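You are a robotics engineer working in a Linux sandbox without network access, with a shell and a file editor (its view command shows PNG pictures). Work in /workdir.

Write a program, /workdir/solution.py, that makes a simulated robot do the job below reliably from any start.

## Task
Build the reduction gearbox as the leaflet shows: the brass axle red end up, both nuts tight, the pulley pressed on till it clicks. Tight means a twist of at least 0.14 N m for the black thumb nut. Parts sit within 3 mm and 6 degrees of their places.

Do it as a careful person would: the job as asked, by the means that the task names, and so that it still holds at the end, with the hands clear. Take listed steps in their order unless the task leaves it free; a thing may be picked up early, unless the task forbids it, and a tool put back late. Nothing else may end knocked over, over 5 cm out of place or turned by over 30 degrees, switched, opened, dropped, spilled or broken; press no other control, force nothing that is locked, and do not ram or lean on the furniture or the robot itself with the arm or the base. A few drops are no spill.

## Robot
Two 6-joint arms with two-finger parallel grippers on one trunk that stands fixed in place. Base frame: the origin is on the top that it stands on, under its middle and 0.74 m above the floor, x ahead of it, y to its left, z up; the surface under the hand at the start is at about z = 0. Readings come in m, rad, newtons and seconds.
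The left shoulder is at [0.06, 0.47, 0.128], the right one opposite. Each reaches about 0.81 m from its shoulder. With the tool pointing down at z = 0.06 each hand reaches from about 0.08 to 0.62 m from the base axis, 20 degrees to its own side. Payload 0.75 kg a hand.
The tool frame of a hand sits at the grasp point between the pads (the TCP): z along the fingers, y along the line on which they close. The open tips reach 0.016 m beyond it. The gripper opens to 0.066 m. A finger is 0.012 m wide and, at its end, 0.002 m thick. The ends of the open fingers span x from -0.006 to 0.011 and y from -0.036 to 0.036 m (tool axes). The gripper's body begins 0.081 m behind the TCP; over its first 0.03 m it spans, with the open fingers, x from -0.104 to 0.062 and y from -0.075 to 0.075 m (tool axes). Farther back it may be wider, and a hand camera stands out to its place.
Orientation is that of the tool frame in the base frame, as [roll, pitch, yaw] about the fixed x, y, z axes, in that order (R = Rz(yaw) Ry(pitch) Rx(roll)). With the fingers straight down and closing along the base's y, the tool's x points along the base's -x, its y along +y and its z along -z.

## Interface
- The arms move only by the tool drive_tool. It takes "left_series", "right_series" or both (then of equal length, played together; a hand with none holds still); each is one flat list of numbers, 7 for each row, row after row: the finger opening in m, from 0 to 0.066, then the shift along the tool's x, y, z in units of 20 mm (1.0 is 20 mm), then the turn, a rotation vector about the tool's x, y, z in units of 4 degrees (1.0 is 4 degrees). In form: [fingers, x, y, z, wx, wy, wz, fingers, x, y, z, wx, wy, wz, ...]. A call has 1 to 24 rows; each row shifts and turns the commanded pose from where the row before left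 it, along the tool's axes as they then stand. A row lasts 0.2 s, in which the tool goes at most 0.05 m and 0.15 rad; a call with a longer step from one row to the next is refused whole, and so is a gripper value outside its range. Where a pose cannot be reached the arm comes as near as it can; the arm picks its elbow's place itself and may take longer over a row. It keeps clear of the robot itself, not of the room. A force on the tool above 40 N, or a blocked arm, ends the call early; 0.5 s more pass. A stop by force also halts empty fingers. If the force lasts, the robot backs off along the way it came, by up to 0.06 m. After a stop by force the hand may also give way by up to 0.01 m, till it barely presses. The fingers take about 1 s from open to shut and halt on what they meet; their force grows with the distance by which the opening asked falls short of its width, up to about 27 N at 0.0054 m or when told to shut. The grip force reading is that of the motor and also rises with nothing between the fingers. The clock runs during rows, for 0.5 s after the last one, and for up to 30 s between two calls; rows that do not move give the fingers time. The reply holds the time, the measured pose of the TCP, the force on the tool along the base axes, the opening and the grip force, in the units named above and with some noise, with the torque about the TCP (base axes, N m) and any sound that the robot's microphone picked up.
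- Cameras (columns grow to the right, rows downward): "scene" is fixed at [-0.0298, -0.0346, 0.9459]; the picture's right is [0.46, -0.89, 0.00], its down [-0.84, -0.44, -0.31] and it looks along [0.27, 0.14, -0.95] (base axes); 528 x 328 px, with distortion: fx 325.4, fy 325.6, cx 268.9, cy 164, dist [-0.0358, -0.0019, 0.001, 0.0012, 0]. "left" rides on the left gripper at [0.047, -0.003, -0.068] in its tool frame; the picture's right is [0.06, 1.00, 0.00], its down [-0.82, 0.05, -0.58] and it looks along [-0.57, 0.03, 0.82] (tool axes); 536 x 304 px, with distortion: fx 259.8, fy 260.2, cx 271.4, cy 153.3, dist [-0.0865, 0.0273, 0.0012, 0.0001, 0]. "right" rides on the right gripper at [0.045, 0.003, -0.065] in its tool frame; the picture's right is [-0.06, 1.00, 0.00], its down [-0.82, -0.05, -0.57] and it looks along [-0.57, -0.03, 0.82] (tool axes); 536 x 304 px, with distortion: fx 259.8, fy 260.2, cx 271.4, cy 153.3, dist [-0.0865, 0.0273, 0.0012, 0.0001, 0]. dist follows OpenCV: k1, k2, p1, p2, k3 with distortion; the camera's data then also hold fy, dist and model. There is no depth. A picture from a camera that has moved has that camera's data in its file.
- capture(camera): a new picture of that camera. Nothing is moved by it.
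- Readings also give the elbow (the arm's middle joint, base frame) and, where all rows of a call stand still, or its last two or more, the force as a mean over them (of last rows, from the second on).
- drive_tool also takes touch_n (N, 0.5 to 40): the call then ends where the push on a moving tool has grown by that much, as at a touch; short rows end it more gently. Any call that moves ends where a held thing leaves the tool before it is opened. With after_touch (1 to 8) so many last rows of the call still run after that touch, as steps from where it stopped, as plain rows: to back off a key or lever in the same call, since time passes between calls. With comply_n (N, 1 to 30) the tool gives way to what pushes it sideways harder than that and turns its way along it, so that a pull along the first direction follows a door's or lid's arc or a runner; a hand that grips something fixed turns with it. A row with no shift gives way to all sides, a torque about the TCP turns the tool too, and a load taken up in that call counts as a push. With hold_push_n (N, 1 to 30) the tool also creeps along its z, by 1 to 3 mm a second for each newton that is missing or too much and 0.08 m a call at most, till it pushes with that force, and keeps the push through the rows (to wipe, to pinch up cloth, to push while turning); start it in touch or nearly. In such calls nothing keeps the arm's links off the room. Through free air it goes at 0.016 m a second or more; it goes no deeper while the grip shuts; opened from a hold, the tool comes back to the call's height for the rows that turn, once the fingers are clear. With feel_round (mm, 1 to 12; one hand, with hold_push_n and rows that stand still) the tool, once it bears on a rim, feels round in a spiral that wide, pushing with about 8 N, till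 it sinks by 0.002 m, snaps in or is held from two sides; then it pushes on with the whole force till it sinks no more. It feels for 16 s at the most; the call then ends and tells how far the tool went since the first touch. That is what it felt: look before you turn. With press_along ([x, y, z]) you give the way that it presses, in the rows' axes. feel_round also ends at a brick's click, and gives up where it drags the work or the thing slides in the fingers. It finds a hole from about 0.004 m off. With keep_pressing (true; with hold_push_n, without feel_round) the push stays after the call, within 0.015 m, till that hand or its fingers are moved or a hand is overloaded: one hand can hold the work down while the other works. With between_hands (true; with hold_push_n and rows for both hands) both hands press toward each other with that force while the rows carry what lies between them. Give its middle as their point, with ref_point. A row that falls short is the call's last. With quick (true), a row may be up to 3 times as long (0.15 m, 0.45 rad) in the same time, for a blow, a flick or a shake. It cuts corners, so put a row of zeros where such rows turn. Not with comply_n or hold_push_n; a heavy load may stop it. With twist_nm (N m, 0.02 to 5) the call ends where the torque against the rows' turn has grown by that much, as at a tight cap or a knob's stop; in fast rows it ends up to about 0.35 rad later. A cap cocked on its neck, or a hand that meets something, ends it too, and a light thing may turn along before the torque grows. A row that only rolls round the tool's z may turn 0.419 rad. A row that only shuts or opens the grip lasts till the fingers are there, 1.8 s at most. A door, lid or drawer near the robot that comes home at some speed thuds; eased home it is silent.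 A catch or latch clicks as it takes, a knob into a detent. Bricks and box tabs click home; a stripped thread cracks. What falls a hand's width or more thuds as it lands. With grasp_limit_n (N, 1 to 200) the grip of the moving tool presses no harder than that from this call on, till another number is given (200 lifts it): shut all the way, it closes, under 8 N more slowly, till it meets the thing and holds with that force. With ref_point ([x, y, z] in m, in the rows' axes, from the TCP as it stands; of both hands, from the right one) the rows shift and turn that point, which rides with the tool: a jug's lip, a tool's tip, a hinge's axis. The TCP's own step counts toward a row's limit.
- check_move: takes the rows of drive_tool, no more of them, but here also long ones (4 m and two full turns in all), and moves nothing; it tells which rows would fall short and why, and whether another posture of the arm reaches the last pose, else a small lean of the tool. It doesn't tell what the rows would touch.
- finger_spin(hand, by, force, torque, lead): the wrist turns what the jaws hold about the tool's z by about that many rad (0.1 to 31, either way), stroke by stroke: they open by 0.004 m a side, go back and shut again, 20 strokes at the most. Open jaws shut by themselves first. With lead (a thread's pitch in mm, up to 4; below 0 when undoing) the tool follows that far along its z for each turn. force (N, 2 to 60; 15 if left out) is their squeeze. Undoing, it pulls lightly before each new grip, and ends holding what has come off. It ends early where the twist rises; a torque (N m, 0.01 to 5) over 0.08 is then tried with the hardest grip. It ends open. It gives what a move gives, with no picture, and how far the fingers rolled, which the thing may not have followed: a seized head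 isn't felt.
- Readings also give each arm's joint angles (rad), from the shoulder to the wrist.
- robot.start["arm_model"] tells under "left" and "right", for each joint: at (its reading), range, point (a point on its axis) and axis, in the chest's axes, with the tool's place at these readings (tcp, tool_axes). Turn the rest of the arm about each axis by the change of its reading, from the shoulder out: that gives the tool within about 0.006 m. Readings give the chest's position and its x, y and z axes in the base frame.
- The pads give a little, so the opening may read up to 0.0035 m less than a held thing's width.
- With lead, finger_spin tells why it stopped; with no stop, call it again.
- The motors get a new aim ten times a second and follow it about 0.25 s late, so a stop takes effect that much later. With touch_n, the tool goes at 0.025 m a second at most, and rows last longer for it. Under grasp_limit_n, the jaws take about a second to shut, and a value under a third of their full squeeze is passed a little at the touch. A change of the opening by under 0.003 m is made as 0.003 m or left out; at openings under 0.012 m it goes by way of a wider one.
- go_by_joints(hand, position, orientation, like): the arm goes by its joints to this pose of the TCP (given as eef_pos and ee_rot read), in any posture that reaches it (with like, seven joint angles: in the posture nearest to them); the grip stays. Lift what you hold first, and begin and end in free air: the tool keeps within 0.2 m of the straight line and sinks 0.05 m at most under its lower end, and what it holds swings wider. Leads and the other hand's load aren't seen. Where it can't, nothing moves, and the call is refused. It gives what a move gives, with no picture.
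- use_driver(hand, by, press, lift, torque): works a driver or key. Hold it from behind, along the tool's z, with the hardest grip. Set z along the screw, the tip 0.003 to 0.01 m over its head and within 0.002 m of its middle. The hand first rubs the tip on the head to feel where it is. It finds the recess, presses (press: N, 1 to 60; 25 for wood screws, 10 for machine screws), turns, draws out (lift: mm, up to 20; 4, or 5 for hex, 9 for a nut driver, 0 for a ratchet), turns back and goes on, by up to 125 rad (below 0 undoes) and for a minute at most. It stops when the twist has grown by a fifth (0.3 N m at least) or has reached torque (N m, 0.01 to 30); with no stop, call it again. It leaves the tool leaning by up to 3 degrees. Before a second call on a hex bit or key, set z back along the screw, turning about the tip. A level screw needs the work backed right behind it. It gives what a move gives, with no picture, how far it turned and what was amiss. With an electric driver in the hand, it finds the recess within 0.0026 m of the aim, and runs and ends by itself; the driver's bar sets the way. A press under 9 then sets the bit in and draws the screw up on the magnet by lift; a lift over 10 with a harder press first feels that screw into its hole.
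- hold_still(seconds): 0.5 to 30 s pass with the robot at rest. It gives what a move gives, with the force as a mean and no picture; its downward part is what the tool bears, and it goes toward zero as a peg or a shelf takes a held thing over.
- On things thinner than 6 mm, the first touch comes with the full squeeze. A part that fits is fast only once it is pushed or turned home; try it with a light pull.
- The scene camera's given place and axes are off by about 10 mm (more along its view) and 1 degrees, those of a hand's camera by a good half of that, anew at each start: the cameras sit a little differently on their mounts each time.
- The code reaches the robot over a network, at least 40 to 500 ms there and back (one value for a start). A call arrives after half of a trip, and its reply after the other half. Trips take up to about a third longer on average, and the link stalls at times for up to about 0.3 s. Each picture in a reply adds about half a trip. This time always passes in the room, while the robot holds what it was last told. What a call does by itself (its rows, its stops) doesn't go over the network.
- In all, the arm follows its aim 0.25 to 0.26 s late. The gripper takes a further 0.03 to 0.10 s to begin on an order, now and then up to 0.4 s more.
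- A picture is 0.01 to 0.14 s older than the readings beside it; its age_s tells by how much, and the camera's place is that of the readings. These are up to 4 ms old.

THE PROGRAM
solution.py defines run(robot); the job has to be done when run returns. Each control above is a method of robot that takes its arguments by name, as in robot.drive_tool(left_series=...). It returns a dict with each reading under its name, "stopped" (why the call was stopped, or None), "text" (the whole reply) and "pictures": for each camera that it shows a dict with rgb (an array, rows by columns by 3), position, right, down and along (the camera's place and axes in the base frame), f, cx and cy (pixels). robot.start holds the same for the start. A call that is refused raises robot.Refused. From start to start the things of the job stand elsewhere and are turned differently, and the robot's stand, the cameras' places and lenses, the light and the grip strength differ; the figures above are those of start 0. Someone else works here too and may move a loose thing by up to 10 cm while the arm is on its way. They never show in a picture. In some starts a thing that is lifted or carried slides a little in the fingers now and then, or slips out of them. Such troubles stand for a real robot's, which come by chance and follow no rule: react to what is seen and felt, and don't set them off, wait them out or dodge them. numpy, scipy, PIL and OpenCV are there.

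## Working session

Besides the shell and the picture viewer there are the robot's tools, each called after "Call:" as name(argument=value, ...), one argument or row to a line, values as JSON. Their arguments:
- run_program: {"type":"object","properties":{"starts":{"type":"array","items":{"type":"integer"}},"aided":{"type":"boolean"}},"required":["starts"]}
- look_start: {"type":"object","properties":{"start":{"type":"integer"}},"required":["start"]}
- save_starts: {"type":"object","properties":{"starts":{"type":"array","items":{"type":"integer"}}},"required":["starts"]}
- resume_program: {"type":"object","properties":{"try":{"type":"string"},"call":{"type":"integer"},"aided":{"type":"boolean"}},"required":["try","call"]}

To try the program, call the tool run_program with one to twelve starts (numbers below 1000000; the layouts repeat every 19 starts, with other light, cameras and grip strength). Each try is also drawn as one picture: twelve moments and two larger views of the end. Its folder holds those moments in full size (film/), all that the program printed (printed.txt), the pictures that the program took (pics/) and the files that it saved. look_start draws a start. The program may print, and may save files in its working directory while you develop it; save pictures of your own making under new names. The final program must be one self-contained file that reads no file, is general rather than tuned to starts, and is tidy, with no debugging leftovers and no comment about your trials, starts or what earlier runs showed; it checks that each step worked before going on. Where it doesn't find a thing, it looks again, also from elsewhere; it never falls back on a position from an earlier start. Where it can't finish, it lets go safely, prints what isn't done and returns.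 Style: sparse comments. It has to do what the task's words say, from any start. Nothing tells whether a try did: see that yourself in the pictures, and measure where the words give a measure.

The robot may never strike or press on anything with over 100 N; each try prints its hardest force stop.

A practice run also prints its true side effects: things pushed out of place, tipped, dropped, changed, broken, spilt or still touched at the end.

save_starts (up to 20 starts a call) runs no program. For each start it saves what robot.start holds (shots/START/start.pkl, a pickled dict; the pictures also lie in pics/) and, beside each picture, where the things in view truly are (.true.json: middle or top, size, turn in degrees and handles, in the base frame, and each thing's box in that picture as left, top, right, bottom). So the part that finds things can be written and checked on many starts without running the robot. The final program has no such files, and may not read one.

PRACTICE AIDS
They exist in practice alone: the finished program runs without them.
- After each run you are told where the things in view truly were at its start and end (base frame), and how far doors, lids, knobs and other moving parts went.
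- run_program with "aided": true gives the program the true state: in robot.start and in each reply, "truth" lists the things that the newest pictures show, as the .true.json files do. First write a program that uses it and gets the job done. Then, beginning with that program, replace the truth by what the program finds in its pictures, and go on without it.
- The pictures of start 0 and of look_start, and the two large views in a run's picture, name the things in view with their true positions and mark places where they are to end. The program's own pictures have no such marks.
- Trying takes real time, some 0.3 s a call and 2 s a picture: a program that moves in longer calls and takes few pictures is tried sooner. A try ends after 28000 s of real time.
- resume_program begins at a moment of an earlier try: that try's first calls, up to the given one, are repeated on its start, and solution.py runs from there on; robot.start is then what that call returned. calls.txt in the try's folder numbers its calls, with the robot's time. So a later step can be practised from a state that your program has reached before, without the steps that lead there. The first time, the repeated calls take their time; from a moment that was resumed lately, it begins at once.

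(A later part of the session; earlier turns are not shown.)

```bash
cd /workdir && wc src/*.py && cat src/g_job.py
```

```text
    91    261   1971 src/a_geo.py
   204   1411  10911 src/b_shapes.py
   333   2336  18462 src/c_vision.py
   262   1652  12704 src/d_arm.py
    51    307   2751 src/e_calib.py
   190   1265   9239 src/f_world.py
  1030   6338  52655 src/g_job.py
  2161  13570 108693 total


# ---------------------------------------------------------------- moving and looking

CRUISE = 112.
PARKED = 210, 0, 0, 220
YAWS = np.radians(np.arange(0, 360, 15))


class Scout:
    """Moves the hands about the table and finds the things on it."""

    def __init__(self, robot):
        self.robot = robot
        self.arms = [Arm(robot, side) for side in ('right', 'left')]
        self.room = Room(self.arms)
        self.views = []
        self.bed = self.load = self.hold = None

    def move(self, T, step=30.):
        self.follow(self.arm.line(T, step))

    def follow(self, path, learn=True):
        if not self.arm.track(path, learn):
            raise Trouble(f'the {self.arm.side} hand was stopped: {self.arm.reply["stopped"]}')

    def bulk(self, T):
        """Points on the hand and on its load."""
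        load = [apply(self.hold, self.load.shape.points)] if self.load else []
        return apply(T, np.vstack([*hand_points(round(self.arm.gap)), *load]))

    def raised(self, T, height=CRUISE):
        return shift(0, 0, max(0, height - self.bulk(T)[:, 2].min())) @ T

    def hazard(self, q):
        """By how much the arm and its load come nearer to anything than they should on their way."""
        T = self.arm.pose(q)
        points = self.bulk(T)
        margins = self.room.margins(self.arm, T, round(self.arm.gap), [self.load])
        return max(0, 12 - min(self.room.clearance(points, [self.load]), points[:, 2].min()), -margins.min(),
                   5 * (T[2, 3] < 125 and self.arm.cramped(T)))

    def travel(self, T):
        """Goes over everything to T. A load stays close above the table as far as its way is open."""
        arm = self.arm
        if self.load and self.bulk(arm.pose())[:, 2].min() < 60:
            path = arm.line(frame(T[:3, :3], (*T[:2, 3], arm.pose()[2, 3])), 25)
            free = list(itertools.takewhile(lambda q: not self.hazard(q), path))
            if len(free) > 2 or len(free) == len(path):
                self.follow(free)
            if len(free) == len(path):
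                return self.move(T, 20)
        start, end = self.raised(arm.pose()), self.raised(T)
        if start[2, 3] > arm.pose()[2, 3] + 5:
            self.move(start, 20)
        best = np.inf, None
        for bow in range(0, 200, 30):
            path = arm.line(end, 35, bow=bow)
            best = min(best, (sum(self.hazard(q) ** 2 for q in path[:-1]) + bow / 3, path), key=lambda route: route[0])
            if best[0] <= bow / 3 + 10:
                break
        trace('  route', bow, best[0], self.hazard(best[1][-1])) if bow or self.hazard(best[1][-1]) else None  # dev
        self.follow(best[1])
        if end[2, 3] > T[2, 3]:
            self.move(T, 20)

    def settle(self, T, tolerance):
        """Brings the fingertips close to their place at T."""
        arm, tips = self.arm, np.array([0, 0, TIP])
        self.move(T, 10)
        for attempt in range(4):
            miss = apply(arm.pose(), tips) - apply(T, tips)
            if norm(miss * [1, 1, 0.5]) < tolerance or norm(arm.force) > 12 or attempt == 3:
                break
            self.follow([arm.finely(T, tips, 1.5)], learn=norm(miss) < 6 and apply(T, tips)[2] > 2)
        trace('settled', attempt, miss, self.arm.force)  # dev
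        if norm(miss) > tolerance + 6 or norm(arm.force) > 12:
            raise Trouble(f'the {arm.side} hand does not get to its place')

    def park(self):
        self.travel(self.arm.polar(*PARKED))

    def use(self, arm):
        if arm is not self.arm:
            self.park()
            self.arm = arm

    def look(self):
        view = self.arm.look()
        if self.load:
            self.load.pose = view.tool @ self.hold
        return view

    def lookout(self, arm, point, distance, yaws, lean, aheads):
        """The best (cost, pose) for a look at a point that lies so far beyond the hand and to its camera's side."""
        poses = []
        for yaw, tried, ahead in itertools.product(yaws, (-25, -15, -5, 5, 15), aheads):
            R = tool_down(yaw, radians(tried))
            poses.append((abs(tried - lean) / 10 + abs(ahead - aheads[0]) / 50 + abs(wrap(yaw - yaws[0], pi)),
                          frame(R, point - R @ [ahead, 0, distance])))
        return self.room.best_pose(arm, poses, round(arm.gap), [self.load])

    def look_at(self, point, distance, yaws, lean=0., aheads=(-20,), arms=(), limit=30.):
        """A picture of a point by the handiest of these arms, or None where it is out of reach."""
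        options = [(*self.lookout(arm, point, distance, yaws, lean, aheads), arm) for arm in arms or [self.arm]]
        cost, T, arm = min(options, key=lambda option: option[0] + 2 * (option[2] is not self.arm))
        if cost > limit:
            return None
        self.use(arm)
        self.travel(self.raised(T) if self.load else T)
        return self.look()

    @staticmethod
    def doubt(view, pose, times):
        return ON_TABLE + own_axes(view.arm.wobble(view.q), pose) * times ** 2

    # ------------------------------------------------------------ the survey

    def sweep(self, arms, height):
        for arm in arms:
            for spot in SURVEY:
                self.use(arm)
                try:
                    self.travel(arm.polar(*spot, height))
                except Trouble:
                    continue
                yield self.look()

    def survey(self):
        """Calibrates both arms and their cameras, and maps the table."""
        for self.arm in self.arms[::-1]:
            self.arm.sync()
            self.arm.mount = View(self.robot.start['pictures'][self.arm.side], self.arm).fit_mount()[0]
            self.move(self.arm.polar(*PARKED), 40)
        for height in (200, 245):
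            self.views += self.sweep(self.arms, height)
            sightings = self.make_map()
            if all(len(self.room.all(kind)) == count for kind, count in LOOSE.items()):
                break
        if not self.room.all('rack'):
            raise Impasse('the bed, the bridge plate or the rack was not found')
        bridge, rack = self.room.all('bridge plate') + self.room.all('rack')
        axles = {x: Thing(kind, rack.pose @ shift(x, 0, 4)) for x, kind in SLOTS.items()}
        self.room.things += axles.values()
        for arm in self.arms[::-1]:
            self.use(arm)
            to_bed, to_bridge = (norm(thing.pose[:3, 3] - arm.shoulder) for thing in (self.bed, bridge))
            sightings += self.circle_round((self.bed if to_bed < to_bridge + 60 else bridge).pose[:3, 3])
        self.calibrate(sightings)
        self.room.furnish(bridge)
        for x, axle in axles.items():
            axle.pose = axle.home = rack.pose @ shift(x, 0, 4)
        for kind, count in LOOSE.items():
            for _ in range(count - len(self.room.all(kind))):
                self.room.things.append(Thing(kind, self.bed.pose))
                self.room.things[-1].lost = True
        for arm in self.arms: trace('calib', arm.side, np.degrees(arm.errors), untwist(arm.offset) * [1, 1, 1, 57, 57, 57])  # dev
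        for thing in self.room.things: trace('  found', thing.kind, thing.pose[:2, 3], sum(s[1] is thing for s in sightings))  # dev

    def calibrate(self, sightings):
        calibrate(sightings)
        for view in self.views:
            view.prepare()

    def make_map(self):
        for arm in self.arms:
            own = [view.fit_mount() for view in self.views[::2] if view.arm is arm]
            twists = [untwist(mount @ inv(arm.mount)) for mount, fit in own if fit.support > 0.85]
            arm.mount = twist(np.median(twists or [np.zeros(6)], 0)) @ arm.mount
        for view in self.views:
            view.prepare()
        beds, bridges = gather(self.views, 'bed', 0, 8, 0.6), gather(self.views, 'bridge plate', REST_HEIGHT, 8, 0.6)
        if not beds or not bridges:
            return []
        self.bed = beds[0][0]
        self.room.things, sightings = [self.bed, bridges[0][0]], beds[0][1] + bridges[0][1]
        self.calibrate(sightings)
        self.room.furnish(bridges[0][0])
        for kind, count in LOOSE.items():
            groups = gather(self.views, kind, 0, 1.5, 0.5, self.room.things)
            for thing, seen in [group for group in groups if self.room.ours(group[0].pose)][:count]:
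                self.room.things.append(thing)
                sightings += seen
        self.calibrate(sightings)
        return sightings

    def circle_round(self, point):
        """Looks at a place with the wrist turned several ways."""
        outward, sightings = atan2(*(point - self.arm.shoulder)[1::-1]), []
        for turn, lean in ((-130, -10), (-70, 5), (0, 15), (70, -15), (130, 0)):
            try:
                view = self.look_at(point, 140, [outward + radians(turn)], lean, (20, -15, 55), limit=8)
            except Trouble:
                continue
            for thing in self.room.things if view else []:
                others = self.room.near(thing)
                if thing.shape.paint and norm(thing.pose[:3, 3] - view.eye) < 350 \
                        and view.outline(thing.shape, thing.pose, others)[1] > (0.9 if thing.shape.round else 0.4):
                    fit = view.match(thing.shape, thing.pose, (7, 7, 0), self.doubt(view, thing.pose, 5), others)
                    if fit.support > 0.6:
                        sightings.append((view, thing, fit))
        return sightings

    # ------------------------------------------------------------ things that are gone from their places

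    def find(self, thing):
        """Looks for a thing where it was last seen, then all over the table, and then again less strictly."""
        arms = [self.arm] if self.load else sorted(self.arms, key=lambda arm: arm is not self.arm)
        hints = [(thing.kind, thing.home)] if 'axle' in thing.kind else []
        for height, least in ((190, 1.25 * (thing.shape.radius < 40)), (150, 0)):
            tried = []
            nearby = (self.look_at(thing.pose[:3, 3] + [x, y, 0], height, YAWS[::2] + pi / 2 * bool(y), arms=arms)
                      for x, y in ((0, 0), (-70, 0), (70, 0), (0, -70), (0, 70)))
            for view in filter(None, itertools.chain(nearby, self.sweep(arms, height + 10))):
                for _, form, pose in self.candidates(view, thing, hints)[:2]:
                    if all(apart(pose, other) > 12 for other in tried) and (self.room.ours(pose) or not least):
                        tried.append(pose)
                        if self.examine(thing, form, pose, arms, least):
                            return
        raise Impasse(f'the {thing.kind} was not found')

    def candidates(self, view, thing, hints):
        """Where and how a thing may be, by a picture and by (form, pose) hints: (merit, form, pose), the best first."""
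        known, found = self.room.known(thing), []
        if thing is self.bed:
            hints = [*hints, ('bed', view.hunt(thing.shape, level(thing.pose, 0), 100, known))]
        for form, pose in hints:
            if view.outline(thing.shaped(form), pose, known)[1] > 0.5:
                fit = view.match(thing.shaped(form), pose, (4, 4, 0), self.doubt(view, pose, 1.5), known)
                found.append((0.9 * fit.support, form, level(fit.pose, pose[2, 3])))
        floors = {'bed': [0], 'bridge plate': [0, REST_HEIGHT]}.get(thing.kind, [0, BED_HEIGHT])
        for form, floor in itertools.product([way + thing.kind for way in ('', 'lying ', 'upturned ')], floors):
            if form not in SHAPES or not SHAPES[form].paint:
                continue
            for merit, fit in sight(view, thing.shaped(form), floor, 1.5, known, 5):
                pose, merit = level(fit.pose, floor), merit * min(1, 1.1 - abs(fit.pose[2, 3] - floor) / 20)
                borne = self.bed.covers(level(pose, 10)) if floor == BED_HEIGHT else pose[0, 3] < self.room.leaflet
                if merit > 0.42 and borne and not any(other.covers(pose) for other in known) \
                        and (form == thing.kind or self.earlier(SHAPES[form], pose) < 0.7 * fit.support):
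                    found.append((merit, form, pose))
        found = sorted((item for item in found if item[0] > 0.42), key=lambda item: -item[0])
        trace('search', thing.kind, [(round(m, 2), f, p[:3, 3].round(), round(heading(p), 2)) for m, f, p in found], 'true', true_of(thing.kind, thing.pose), view=view, fits=[(SHAPES[f], p, known) for m, f, p in found])  # dev
        return found

    def earlier(self, shape, pose):
        """How well a shape fits that place in the survey's pictures, from before anything was dropped."""
        views = sorted((view for view in self.views if view.outline(shape, pose, ())[1] > 0.8),
                       key=lambda view: norm(view.eye - pose[:3, 3]))
        return np.median([view.match(shape, pose, (3, 3, 0), self.doubt(view, pose, 1.5)).support
                          for view in views[:3]] or [0])

    def examine(self, thing, form, place, arms, least):
        """Looks closely at a place from several sides; the thing is there if two good looks agree."""
        seen, pairs = [], []
        for turn in (pi / 2, pi / 4, 0):
            yaws = YAWS[::2] + heading(place) + turn
            view = self.look_at(place[:3, 3], 110 + thing.shape.radius / 2, yaws, arms=arms)
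            new = self.candidates(view, thing, [(form, place)]) if view else []
            pairs += [(a[0] + b[0], *max(a, b, key=lambda item: item[0])[1:]) for a in new for b in seen
                      if a[1] == b[1] and norm(a[2][:3, 3] - b[2][:3, 3]) < 6 and a[0] + b[0] > least]
            seen += new
            if any(merit > 1.4 for merit, _, _ in pairs) or not seen and turn < pi / 2:
                break
        if pairs:
            thing.become(*max(pairs, key=lambda pair: pair[0])[1:])
        return bool(pairs)


# ---------------------------------------------------------------- taking and laying down

class Grip(NamedTuple):
    """How a part is held: its width there, the heights of the fingertips and of the grip's top, and where along it."""
    width: float
    tips: float
    top: float
    along: float = 0.


class Step(NamedTuple):
    """A part's place along the bed, and its foot's height when seated, when let go and when it first meets the bed."""
    kind: str
    x: float
    seat: float
    low: float
    mouth: float


GRIPS = {
    'motor': Grip(24, 8, 27), 'steel axle': Grip(6, 26, 48), 'brass axle': Grip(6, 28, 50),
    'long collar': Grip(13, 3, 18), 'short collar': Grip(13, 1.2, 9),
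    'white gear': Grip(18, 7.2, 16), 'yellow gear': Grip(18, 7.2, 16), 'green gear': Grip(16, 7.2, 14),
< truncated lines 302-740 >
...ear(step, T, aside, z - 2, 4)

    def press_on(self, step, T, aside):
        """Presses the held pulley harder and harder, till it clicks."""
        self.sink(step, T, aside, step.seat + 3, [(5, 1), (7, 1.5)])
        for force in range(8, 50, 4):
            z = self.foot(step)[2]
            if self.clicked() or z < step.seat - 3.5 or self.arm.force[2] > HARDEST_PUSH:
                return
            self.bear(step, T, aside, max(step.seat, z - 1), force)

    def clicked(self):
        return 'snap' in self.arm.heard or 'click' in self.arm.heard

    def push(self, step, height):
        """Pushes the placed part home with the fingertips, and feels whether it is there."""
        part, top = self.placed, step.seat + self.placed.shape.height
        point, gap = np.array([6.5, 0, TIP + 0.5]), 0 if step.kind == 'motor' or 'axle' in step.kind else 9
        yaws = YAWS if part.shape.round else heading(self.bed.pose) + np.array([0, pi])

        def at(z, R):
            return frame(R, apply(self.bed.pose, [step.x, 0, z]) - R @ point)

        def tips():
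            return apply(inv(self.bed.pose) @ arm.pose(), point)[2]

        poses = [(lean / 10, at(top + 1, tool_down(yaw, radians(lean)))) for yaw in yaws for lean in (0, 10, 20, 30)]
        _, T, arm = min(((*self.room.best_pose(arm, poses, gap + 3, [part], (0, 60)), arm) for arm in self.arms),
                        key=lambda option: option[0] + 3 * (option[2] is not self.arm))
        self.felt_home = False
        if T is None:
            return
        self.use(arm)
        R, hover = T[:3, :3], max(top + height, step.mouth) + 7
        self.travel(at(hover + 25, R))
        self.see_bed(view := self.look(), self.doubt(view, self.bed.pose, 1.5), 3)
        arm.fingers(gap + 6 * bool(gap))
        self.settle(at(hover, R), 1)
        self.settle(at(top + height + 6, R), 1)
        arm.fingers(gap)
        for force in (4, 8, 12, 18, 24, *range(28, 50 * (step.kind == 'pulley'), 4)):
            before = np.inf
            while top - 4 < tips() < before - 0.8:
                before = tips()
                arm.press([at(max(top - 1, before - 2.5), R)], point, force)
                trace('push', force, apply(inv(self.bed.pose) @ arm.pose(), point) - [step.x, 0, top], arm.force, sounds(arm))  # dev
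            felt = tips() - top
            self.felt_home = self.clicked() if step.kind == 'pulley' else -3 < felt < 1.5 and force > 4
            if self.felt_home or felt < -4 or arm.force[2] > HARDEST_PUSH:
                break
        self.move(at(top + max(felt, 0) + 5, R), 5)
        self.let_go(gap + 6, hover - top + 20)

    # ------------------------------------------------------------ the nuts

    def roll_span(self, step):
        """The tool's pose over a tight nut, at the start of the last joint's widest free span, and that span."""
        arm = self.arm
        q = arm.joints(frame(tool_down(0), apply(self.bed.pose, [step.x, 0, step.seat + 3.5 + TIP])))

        def free(angle):
            return self.room.risk(arm, arm.pose(np.r_[q[:5], angle]), 34, [self.load, self.placed]) < 10

        spans = [list(angles) for clear, angles in itertools.groupby(np.arange(-2.9, 2.95, 0.1), free) if clear]
        span = max(spans, key=len, default=[])
        trace('span', span[:1], span[-1:])  # dev
        if len(span) < 6:
            raise Trouble('there is no room to turn the nut')
        return arm.pose(np.r_[q[:5], span[0]]), span[0], span[-1]

    def start_thread(self, step, T, sweep):
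        """Turns the nut on the stud's tip, and tries with a light pull whether the thread has taken it."""
        arm, point, start = self.arm, self.hold[:3, 3], self.foot(step)
        turns = np.linspace(0, sweep, int(sweep / 0.12) + 2)
        arm.press([self.over(step, start[2] - 1, T, start, -turn) for turn in turns], point, 3)
        turned = self.foot(step)
        trace('turned', turned, arm.force)  # dev
        for _ in range(2):
            arm.press([self.over(step, self.foot(step)[2] + 1, T, turned, -sweep)], point, -4)
            trace('pull', self.foot(step), arm.force)  # dev
        arm.ease()
        return self.foot(step)[2] < turned[2] + 1.8

    def straddle_nut(self, step, low, seated):
        """Turns the open fingers back and centres them on the nut; for the last twist, their pads' middle."""
        arm, nut = self.arm, self.placed
        stopped = arm.reply['stopped']
        arm.fingers(32)
        if stopped:
            arm.go(shift(0, 0, 12) @ arm.pose(), 5, learn=False)
            arm.sync()
        arm.roll(low - arm.q[5])
        nut.pose[2, 3] = self.bed.pose[2, 3] + step.seat + (0 if seated else max(0, THREAD - self.turned / (2 * pi)))
        for _ in range(3):
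            view = self.look()
            fit = view.match(nut.shape, nut.pose, (4, 4, 0), spread_of(2, 2, 1, 0.5, 0.5, 5))
            trace('nut', self.turned, fit.support, (inv(view.tool) @ fit.pose)[:3, 3], fit.pose[:3, 3] - nut.pose[:3, 3], 'true', true_of('thumb nut', fit.pose), view=view, fits=[(nut.shape, fit.pose, [])])  # dev
            if fit.support < 0.4:
                raise Trouble('the nut is not seen on its stud')
            nut.pose = level(fit.pose, (nut.pose[2, 3] + fit.pose[2, 3]) / 2)
            T = frame(tool_down(attitude(arm.pose())[0]), nut.pose[:3, 3] + (3.2 + TIP) * UP) @ shift(-2 * seated, 0, 0)
            miss = norm(T[:3, 3] - arm.pose()[:3, 3])
            if miss > 1.3:
                self.settle(T, 1.3)
            if miss < 5:
                break

    def tighten(self, step, low, high):
        """Runs the nut down with a light grip, seats it slowly with a hard one, and twists it tight twice over."""
        arm, seated, met, firm, torque = self.arm, False, False, 0, TIGHT
        for _ in range(int(45 / (high - low)) + 10):
            self.straddle_nut(step, low, seated)
            free = 0 if met else min(high - low, (THREAD - 0.7) * 2 * pi - self.turned)
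            arm.fingers(0, grasp_limit_n=9 if free > 0.5 else 200)
            before = arm.q[5]
            if seated:
                arm.roll(0.35, 0.025, twist_nm=torque)
            elif free > 0.5:
                arm.roll(free, twist_nm=0.08)
            else:
                arm.roll(high - low, 0.07, twist_nm=0.1)
            self.turned += max(0, arm.q[5] - before)
            stopped = 'torque' in (arm.reply['stopped'] or '') and arm.gap > 15
            firm += seated and stopped
            torque -= 0.015 * (seated and not stopped and torque > 0.19)
            seated, met = stopped, met or stopped
            trace('stroke', arm.q[5] - before, seated, firm, arm.gap, arm.force, arm.reply[arm.side + '_moment'], sounds(arm))  # dev
            if firm == 2:
                self.felt_home = True
                self.let_go(31, 40)
                return arm.sync()
        raise Trouble('the nut did not get tight')

    # ------------------------------------------------------------ the steps

    def way_down(self, step):
        """The best (cost, tool's pose, foot's height) to let the load go at its place."""
        options = [(*self.delivers(self.load, self.hold, self.arm, step._replace(low=low)), low)
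                   for low in (step.low, step.low + 4, step.low + 8) if low == step.low or low < step.mouth - 7]
        return min(options, key=lambda option: option[0] + option[2])

    def deliver(self, step, wary):
        """Brings the load to its place and lets it go there, or lays it down to be taken anew."""
        arm, part = self.arm, self.load
        stands, slantwise = 'axle' not in step.kind, abs(slant(self.hold)) > radians(42)
        if part.form != part.kind or stands and slantwise:
            if not self.lay_down(step):
                raise Trouble(f'there is no place to lay the {part.kind} down')
            return
        awry = self.askew() or step.kind == 'thumb nut' and abs(slant(self.taken)) > radians(5)
        if stands and (awry or self.way_down(step)[0] > self.patience + 4) and self.lay_down(step):
            return
        watched = wary or slantwise or not part.shape.round
        if watched:
            self.watch_bed(step)
        self.bed.pose = level(self.bed.pose, 0)
        _, T, low = self.way_down(step)
        trace('=== deliver', _, low, None if T is None else arm.joints(T))  # dev
        if T is None:
            raise Trouble(f'the place of the {step.kind} is out of reach')
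        sweep = 0
        if step.kind == 'thumb nut':
            T, first, last = self.roll_span(step)
            sweep = min(2.5, last - first)
        self.approach(step, T, watched)
        if stands and self.askew() and self.lay_down(step):
            return
        arm.heard = ''
        aside = self.enter(step, T, sweep)
        if sweep:
            self.place(step, False)
            self.turned = sweep
            return self.tighten(step, first, last)
        if step.kind == 'pulley':
            self.press_on(step, T, aside)
        else:
            self.lower(step._replace(low=low), T, aside)
        self.place(step, self.clicked() if step.kind == 'pulley' else self.foot(step)[2] < step.seat + 2)
        self.let_go(GRIPS[step.kind].width + 9, step.mouth - step.seat + 25)

    def place(self, step, felt_home):
        self.load.pose = self.bed.pose @ shift(step.x, 0, step.seat)
        self.load, self.placed, self.felt_home, self.turned = None, self.load, felt_home, 0

    def inspect(self, step):
        """How far above its seat the placed part is seen, from the side."""
        part, bed, span = self.placed, self.bed, step.mouth - step.seat
        support, height = 0, 0
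        for turn in (0, 0.7, -0.7):
            bed.pose = level(bed.pose, 0)
            point = apply(bed.pose, [step.x, 0, step.seat + part.shape.height])
            yaws = heading(bed.pose) + pi / 2 + turn + YAWS[::2]
            view = self.look_at(point, max(70, 125 - point[2]), yaws, 15, (-35,))
            if not view:
                continue
            part.pose = bed.pose @ shift(step.x, 0, step.seat)
            if self.see_bed(view, self.doubt(view, bed.pose, 2), 4).support < 0.4:
                self.watch_bed(step)
                continue
            seat = bed.pose @ shift(step.x, 0, step.seat)
            spread = spread_of(0.5, 0.5, 1.5, 1, 1, 5 if part.shape.round else 0.3)
            fit = view.match(part.shape, seat, (0.5, 0.5, 1), spread, [bed])
            higher = view.search(part.shape, seat @ shift(0, 0, span / 2 + 2), (0, 0, span / 2), 1., [bed])
            higher = view.match(part.shape, higher, (0.5, 0.5, 1), spread, [bed])
            trace('inspect', step.kind, fit.support, fit.seen, (inv(seat) @ fit.pose)[:3, 3], 'or', higher.support, (inv(seat) @ higher.pose)[:3, 3], 'true', true_of(step.kind, seat), view=view, fits=[(part.shape, fit.pose, [bed])])  # dev
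            fit = higher if higher.support > fit.support + 0.08 else fit
            support, height = max((support, height), (fit.support, (inv(seat) @ fit.pose)[2, 3]))
            if support > 0.55:
                break
        if support < 0.4:
            part.pose, part.lost, self.placed = level(part.pose, 0), True, None
            raise Trouble(f'the {step.kind} is not on its place')
        return max(height, 0)

    def finish(self, step):
        """Makes sure that the placed part is home; one that will not go there is left to be taken up again."""
        part, height = self.placed, self.inspect(step)
        if step.kind == 'thumb nut':
            if height > 2.5 or not self.felt_home:
                T, first, last = self.roll_span(step)
                self.travel(shift(0, 0, 25) @ T)
                self.tighten(step, first, last)
                if self.inspect(step) > 3:
                    raise Trouble('the nut sticks above its seat')
        elif height > 2 or not self.felt_home:
            self.push(step, height)
            height = 0 if self.felt_home else self.inspect(step)
            if height > 2.5:
                part.pose, self.placed = level(part.pose, self.bed.pose[2, 3] + step.seat + height), None
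                raise Trouble(f'the {step.kind} sticks above its seat')
        if step.kind == 'pulley' and not self.felt_home:
            raise Trouble('the pulley did not click')
        self.room.things.remove(part)
        self.bed.shape, self.placed = self.bed.shape.carrying(part.shape, step.x, step.seat), None

    def recover(self, step):
        """Brings the hand up into free air. A part that has left it may be on its place, or is to be looked for."""
        arm, part = self.arm, self.load
        if part and not self.holds():
            foot = self.foot(step)
            if norm(foot[:2]) < 5 and foot[2] < step.mouth + 15:
                self.place(step, False)
            else:
                self.load, part.pose, part.lost = None, level(arm.pose() @ self.hold, 0), True
        if not self.load:
            arm.fingers(min(OPEN, max(arm.gap + 8, 14)))
        arm.go(self.raised(shift(0, 0, 10 * (arm.pose()[2, 3] < 180)) @ arm.pose()), 10, learn=False)
        arm.sync()
        if not self.load:
            arm.fingers(OPEN)

    def do(self, step):
        troubled, self.patience, self.room.mishaps = False, AWKWARD, []
        for _ in range(14):
            checkpoint(self, 'step')  # dev
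            try:
                if troubled:
                    self.recover(step)
                    checkpoint(self, 'recovered')  # dev
                wary, troubled = troubled and bool(self.load), False
                if not self.load and not self.placed:
                    self.fetch(step)
                if self.load:
                    self.deliver(step, wary)
                if self.placed:
                    return self.finish(step)
            except (Trouble, self.robot.Refused) as trouble:
                print(f'{step.kind}: {trouble}')
                trace('TROUBLE', trouble, sounds(self.arm))  # dev
                self.room.mishaps.append(self.arm.pose())
                troubled = True
        raise Impasse(f'the {step.kind} could not be fitted')

    def build(self):
        for step in STEPS[self.done:]:
            self.do(step)
            self.done += 1

    def withdraw(self):
        """Lays down what the hand still holds, and takes it away from the work."""
        step = STEPS[min(self.done, len(STEPS) - 1)]
        for _ in range(3):
            try:
                self.recover(step)
                if self.load:
                    self.lay_down(step)
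                return self.park()
            except (Trouble, self.robot.Refused) as trouble:
                print(trouble)


def run(robot):
    job = Job(robot)
    try:
        job.survey()
        job.build()
        print('The gearbox is built.')
    except (Impasse, Trouble, robot.Refused) as trouble:
        print(f'Stopped, as {trouble}. Not fitted:', ', '.join(step.kind for step in STEPS[job.done:]))
    job.withdraw()
```

```bash
cd /workdir && sed -n 296,530p src/g_job.py
```

```text
    'lying long collar': Grip(13, 0.5, 12, 2), 'lying short collar': Grip(13, 0.5, 12),
    'lying thumb nut': Grip(22, 3, 19), 'lying pulley': Grip(34, 8, 26),
    'upturned white gear': Grip(43.2, 5, 20), 'upturned yellow gear': Grip(48, 5, 20),
    'upturned green gear': Grip(52.8, 3, 18),
    'upturned thumb nut': Grip(22, 0.5, 9), 'upturned pulley': Grip(34, 1, 14),
}
STEPS = [
    Step('motor', POCKET, 6, 15.5, 22),
    Step('steel axle', FIRST, 22, 22, 34),
    Step('steel axle', MIDDLE, 22, 22, 34),
    Step('brass axle', OUTPUT, 22, 22, 34),
    Step('long collar', OUTPUT, 34, 34, 88),
    Step('short collar', MIDDLE, 34, 34, 76),
    Step('white gear', FIRST, 34, 34, 76),
    Step('yellow gear', MIDDLE, 43, 43, 76),
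    Step('green gear', OUTPUT, 52, 52, 88),
    Step('bridge plate', 0, 67, 67, 88),
    Step('thumb nut', POSTS[0], 73, 78, 81),
    Step('thumb nut', POSTS[1], 73, 78, 81),
    Step('pulley', OUTPUT, 77, 77, 88),
]
TWO_WAY = 'steel axle', 'long collar', 'short collar'
AWKWARD = 8.
STEEP = radians(25)


def attitude(T):
    """The yaw and lean of a tool that points about downward."""
    return atan2(T[1, 1], T[0, 1]) - pi / 2, atan2(-T[2, 0], -T[2, 2])


def slant(hold):
    """The angle between a held part's axis and the fingers."""
    return atan2(-hold[0, 2], -hold[2, 2])


def tilted(hold, angle, pivot):
    return shift(*pivot) @ frame(rot(0, angle, 0)) @ inv(shift(*pivot)) @ hold


def opening(part):
    return min(OPEN, GRIPS[part.form].width + 12)


def grasp_pose(form, pose, yaw, lean):
    """The tool's pose that holds a part which is at pose."""
    grip, R = GRIPS[form], tool_down(yaw, lean)
    tips = grip.tips if form.startswith('lying') else max(grip.tips, 1.2 - pose[2, 3])
    pad = R @ [0 if form == 'thumb nut' else 2, 0, TIP - (grip.top - tips) / 2]
    lowest = min((R @ [x, 0, TIP])[2] for x in (-3, 9))
    return frame(R, (*(apply(pose, [grip.along, 0, 0]) - pad)[:2], pose[2, 3] + tips - lowest))


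class Handler(Scout):
    """Takes parts up, watches them in the fingers and lays them down."""

    def __init__(self, robot):
        super().__init__(robot)
        self.taken = self.hold_spread = self.hold_support = None
        self.patience = AWKWARD

    def grasps(self, arm, part, pose, lean):
        """The best (cost, pose) of the tool round a part; steeply leaning fingers point to a lying part's foot."""
        yaws = YAWS if part.shape.round else heading(pose) + np.array([0, pi])
        if part.lying and abs(lean) > STEEP:
            yaws = [heading(pose) + pi * (lean > 0)]
        poses = [(0., grasp_pose(part.form, pose, yaw, lean)) for yaw in yaws]
        return self.room.best_pose(arm, poses, opening(part), [part], (0, 15, CRUISE - pose[2, 3]))

    def puts(self, part, hold, arm, goal, rise, spins=YAWS):
        """The best (cost, pose) of the tool that sets a part at goal, when it is held like that."""
        poses = [(0., goal @ flat(0, 0, spin) @ inv(hold)) for spin in (spins if SHAPES[part.kind].round else [0])]
        return self.room.best_pose(arm, poses, opening(part), [part], (0, 15, rise))

    def delivers(self, part, hold, arm, step):
        return self.puts(part, hold, arm, self.bed.pose @ shift(step.x, 0, step.low), step.mouth - step.low + 45)

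    def plan(self, part, pose, step=None):
        """The best (cost, arm, tool's pose, part's pose) to take a part, so that it can go to the place of a step.

        A lying axle is taken slantwise and goes straight to its bush; other lying parts are stood up first.
        """
        leans = {lean: (lean / 14) ** 2 + 0.3 * (lean < 0) for lean in (0, 8, -8, 16, -16, 24, -24, 32, -32)}
        if part.lying:
            leans = {35: 0, -35: 1.5, 40: 1.5, -30: 3} if step else {0: 5, 12: 6, -12: 6}
        elif part.upturned:
            leans, step = {-40: 0, -35: 1.5, 40: 3, 35: 4}, None
        elif step and step.kind == 'thumb nut':
            leans = {0: 0}
        elif 'axle' in part.kind:
            leans = {8: 0, 16: 0.7, 0: 1, 24: 2, 32: 4, -12: 12}
        poses = [pose, pose @ flat(0, 0, pi)] if part.lying and part.kind in TWO_WAY else [pose]
        best = np.inf, None, None, None
        for (lean, cost), arm, pose in itertools.product(leans.items(), self.arms, poses):
            cost += 0.1 * (arm is not self.arm)
            if cost < best[0]:
                taking, T = self.grasps(arm, part, pose, radians(lean))
                cost += taking
                if cost < best[0] and step and (not part.lying or 'axle' in part.kind):
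                    cost += self.delivers(part, inv(T) @ pose @ part.shape.rest, arm, step)[0]
                if cost < best[0]:
                    best = cost, arm, T, pose
        return best

    def fetch(self, step):
        """Takes up the part for a step; one that no hand can bring there is taken to be passed on."""
        parts = self.room.all(step.kind)
        for part in parts:
            if part.lost:
                self.find(part)
        parts = [part for part in parts if part.form != part.kind] or parts
        plans = [(*self.plan(part, part.pose, step), part) for part in parts]
        if min(plan[0] for plan in plans) > self.patience:
            plans += [(*self.plan(part, part.pose), part) for part in parts if part.lying or 'axle' not in part.kind]
        _, arm, T, pose, part = min(plans, key=lambda plan: plan[0])
        if T is None:
            part.lost = True
            raise Trouble(f'the {step.kind} is out of reach')
        trace('=== plan', step, part.form, _, arm.side, 'lean', np.degrees(attitude(T)[1]), arm.joints(T))  # dev
        part.pose = pose
        self.use(arm)
        self.pick(part, T)

    def pick(self, part, T):
        arm, grip, floor = self.arm, GRIPS[part.form], part.pose[2, 3]
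        (yaw, lean), others = attitude(T), self.room.near(part)
        backed = T @ shift(0, 0, -max(50, (CRUISE + TIP - T[2, 3]) / cos(lean)))
        self.travel(min(backed, self.raised(T), key=lambda pose: self.hazard(arm.joints(pose))))
        for rise in (None, part.shape.height - grip.tips + 10, 5, 0):
            if rise is not None:
                if arm.grip == OPEN:
                    arm.fingers(opening(part))
                if not part.shape.round:
                    yaw += wrap(heading(part.pose) - yaw, pi)
                self.settle(shift(0, 0, rise) @ grasp_pose(part.form, part.pose, yaw, lean), 3 if rise else 1)
            view = self.look()
            reach = 6 if rise is None or rise > 5 else 2.5
            fit = view.match(part.shape, part.pose, (reach, reach, 0), self.doubt(view, part.pose, 1.5), others)
            trace('sees', part.form, fit.support, fit.seen, untwist(inv(part.pose) @ fit.pose) * [1, 1, 1, 57, 57, 57], 'in tool', (inv(view.tool) @ fit.pose)[:3, 3], 'true', true_of(part.kind, fit.pose), view=view, fits=[(part.shape, fit.pose, others)])  # dev
            if rise is None and fit.seen < 0.5 and fit.support < 0.55:
                continue
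            if fit.support < (0.18 if part.lying and 'axle' in part.kind else 0.42 if 'gear' in part.kind else 0.37):
                part.lost = True
                raise Trouble(f'the {part.kind} is not where it was')
            part.pose = level(fit.pose, floor)
            if rise != 0 and not part.upturned and view.shows_underside(part.kind, fit.pose @ part.shape.rest):
                part.become(part.form if part.lying else 'upturned ' + part.kind, part.pose @ flat(0, 0, pi))
                raise Trouble(f'the {part.kind} is the wrong way round')
        arm.fingers(0, grasp_limit_n=200)
        trace('shut', arm.gap, arm.reply[arm.side + '_grip_force'], arm.force)  # dev
        hold = inv(view.tool) @ fit.pose
        if part.lying and abs(lean) > STEEP:
            hold = hold @ part.shape.rest
            part.become(part.kind, view.tool @ hold)
        self.take(part, hold)
        self.move(shift(0, 0, 34) @ arm.pose(), 8)
        self.see_load(self.look())
        if 'axle' not in part.kind and abs(lean) < STEEP and (self.askew() or self.slid() > 2.5):
            self.set_down(level(part.pose, floor) @ inv(self.hold), floor)
            raise Trouble(f'the {part.kind} slid in the fingers')

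    def take(self, part, hold):
        """Notes a new load, which the pads have centred and squared."""
        axis = hold[:3, 0 if part.lying else 2]
        hold = frame(rot(*np.cross(axis, axis * [1, 0, 1])) @ hold[:3, :3], hold[:3, 3] * [1, 0, 1])
        self.load, self.hold, self.taken, self.hold_support = part, hold, hold, 1.
        self.hold_spread = own_axes(spread_of(0.6, 0.25, 0.6, 0.4, 1.5, 1), hold, frame(p=hold[:3, 3])) \
            + spread_of(0, 0, 0, 0, 0, 5 if part.shape.round else 0.1)
        self.check_grip()

    def holds(self):
        return -4.5 < self.arm.gap - GRIPS[self.load.form].width < 2.5

    def check_grip(self):
        if not self.holds():
            raise Trouble(f'the {self.load.kind} is not in the fingers')

    def slid(self):
        return (self.hold - self.taken)[2, 3]

    def askew(self):
        most = radians(10 if self.load.shape.round else 25)
        return abs(slant(self.hold) - slant(self.taken)) > most or self.hold_support < 0.33

    def see_load(self, view):
        """Measures how the part sits in the fingers, where it may have slid down or tilted."""
        self.check_grip()
        shape, holds = self.load.shape, [self.hold, self.taken][:1 + (self.hold is not self.taken)]
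        fits = [view.match(shape, view.tool @ hold, (1, 1, 0), self.hold_spread) for hold in holds]
        fit = fits[-1] if fits[-1].support > fits[0].support + 0.03 else fits[0]
        if fit.support < max(0.45, 0.88 * self.hold_support):
            least, axes = fit.support + 0.1, flat(0, 0, attitude(view.tool)[0])
            for tilt in np.radians([0, -8, 8, -16, 16, -24, 24, -32, 32]):
                pose = shift(0, 0, -4) @ view.tool @ tilted(self.hold, tilt, (2, 0, TIP - 7))
                pose = view.search(shape, pose, (2, 0, 6), 1., axes=axes)
                other = view.match(shape, pose, (0.5, 0.5, 0.5), self.hold_spread * 3)
                if other.support > least:
                    fit, least = other, other.support + 0.02
        self.hold_support = fit.support
        trace('held', view.gap, fit.support, fit.seen, 'moved', (inv(view.tool) @ fit.pose - self.hold)[:3, 3], 'up', np.degrees((inv(view.tool) @ fit.pose)[:2, 2]), 'est', fit.pose[:3, 3], 'true', true_of(self.load.kind, fit.pose), view=view, fits=[(self.load.shape, fit.pose, [])])  # dev
        if fit.support > 0.4:
            self.hold = inv(view.tool) @ fit.pose
        self.load.pose = view.tool @ self.hold

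    def free_spots(self, part):
        """Places where a part can wait, the handiest first."""
        if part.kind == 'bridge plate':
            yield level(part.home, REST_HEIGHT)
        reach = part.shape.radius + 24
        patch = grid(*[np.linspace(-reach, reach, 9)] * 2, [3])
        patch = patch[norm(patch, axis=1) < reach + 1]
        handy = (part.pose[:2, 3] + 3 * np.array([250, 0])) / 4
        for x, y in sorted(grid(range(140, 411, 30), range(-180, 391, 30)), key=lambda spot: norm(spot - handy)):
            if self.room.clearance(patch + [x, y, 0], [part]) > 3:
                yield flat(x, y, heading(self.bed.pose))

    def lay_down(self, step):
        """Sets the load down where a hand can take it from to its place, and tells whether there was such a spot.

        A part that is held slantwise is let go a little short of upright, and rocks onto its foot.
        """
        arm, part, best = self.arm, self.load, (np.inf, None, 0)
        if part.upturned:
            return self.tip_over()
        angle = 0 if part.lying else slant(self.hold)
        hold = tilted(self.hold, np.clip(angle, -0.66, 0.66) - angle, self.hold[:3, 3])
        for spot in itertools.islice(self.free_spots(part), 25):
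            for pose in (spot @ flat(0, 0, turn) for turn in (YAWS[::3] if part.lying else [0])):
                cost, T = self.puts(part, hold, arm, pose, CRUISE, [0] if part.lying else YAWS)
                if cost < best[0]:
                    cost += min(self.plan(part, pose, step)[0], 50)
                    best = min(best, (cost, T, spot[2, 3]), key=lambda option: option[0])
            if best[0] < 4:
                break
        trace('=== lay down', part.form, best[0], None if best[1] is None else best[1][:3, 3])  # dev
```

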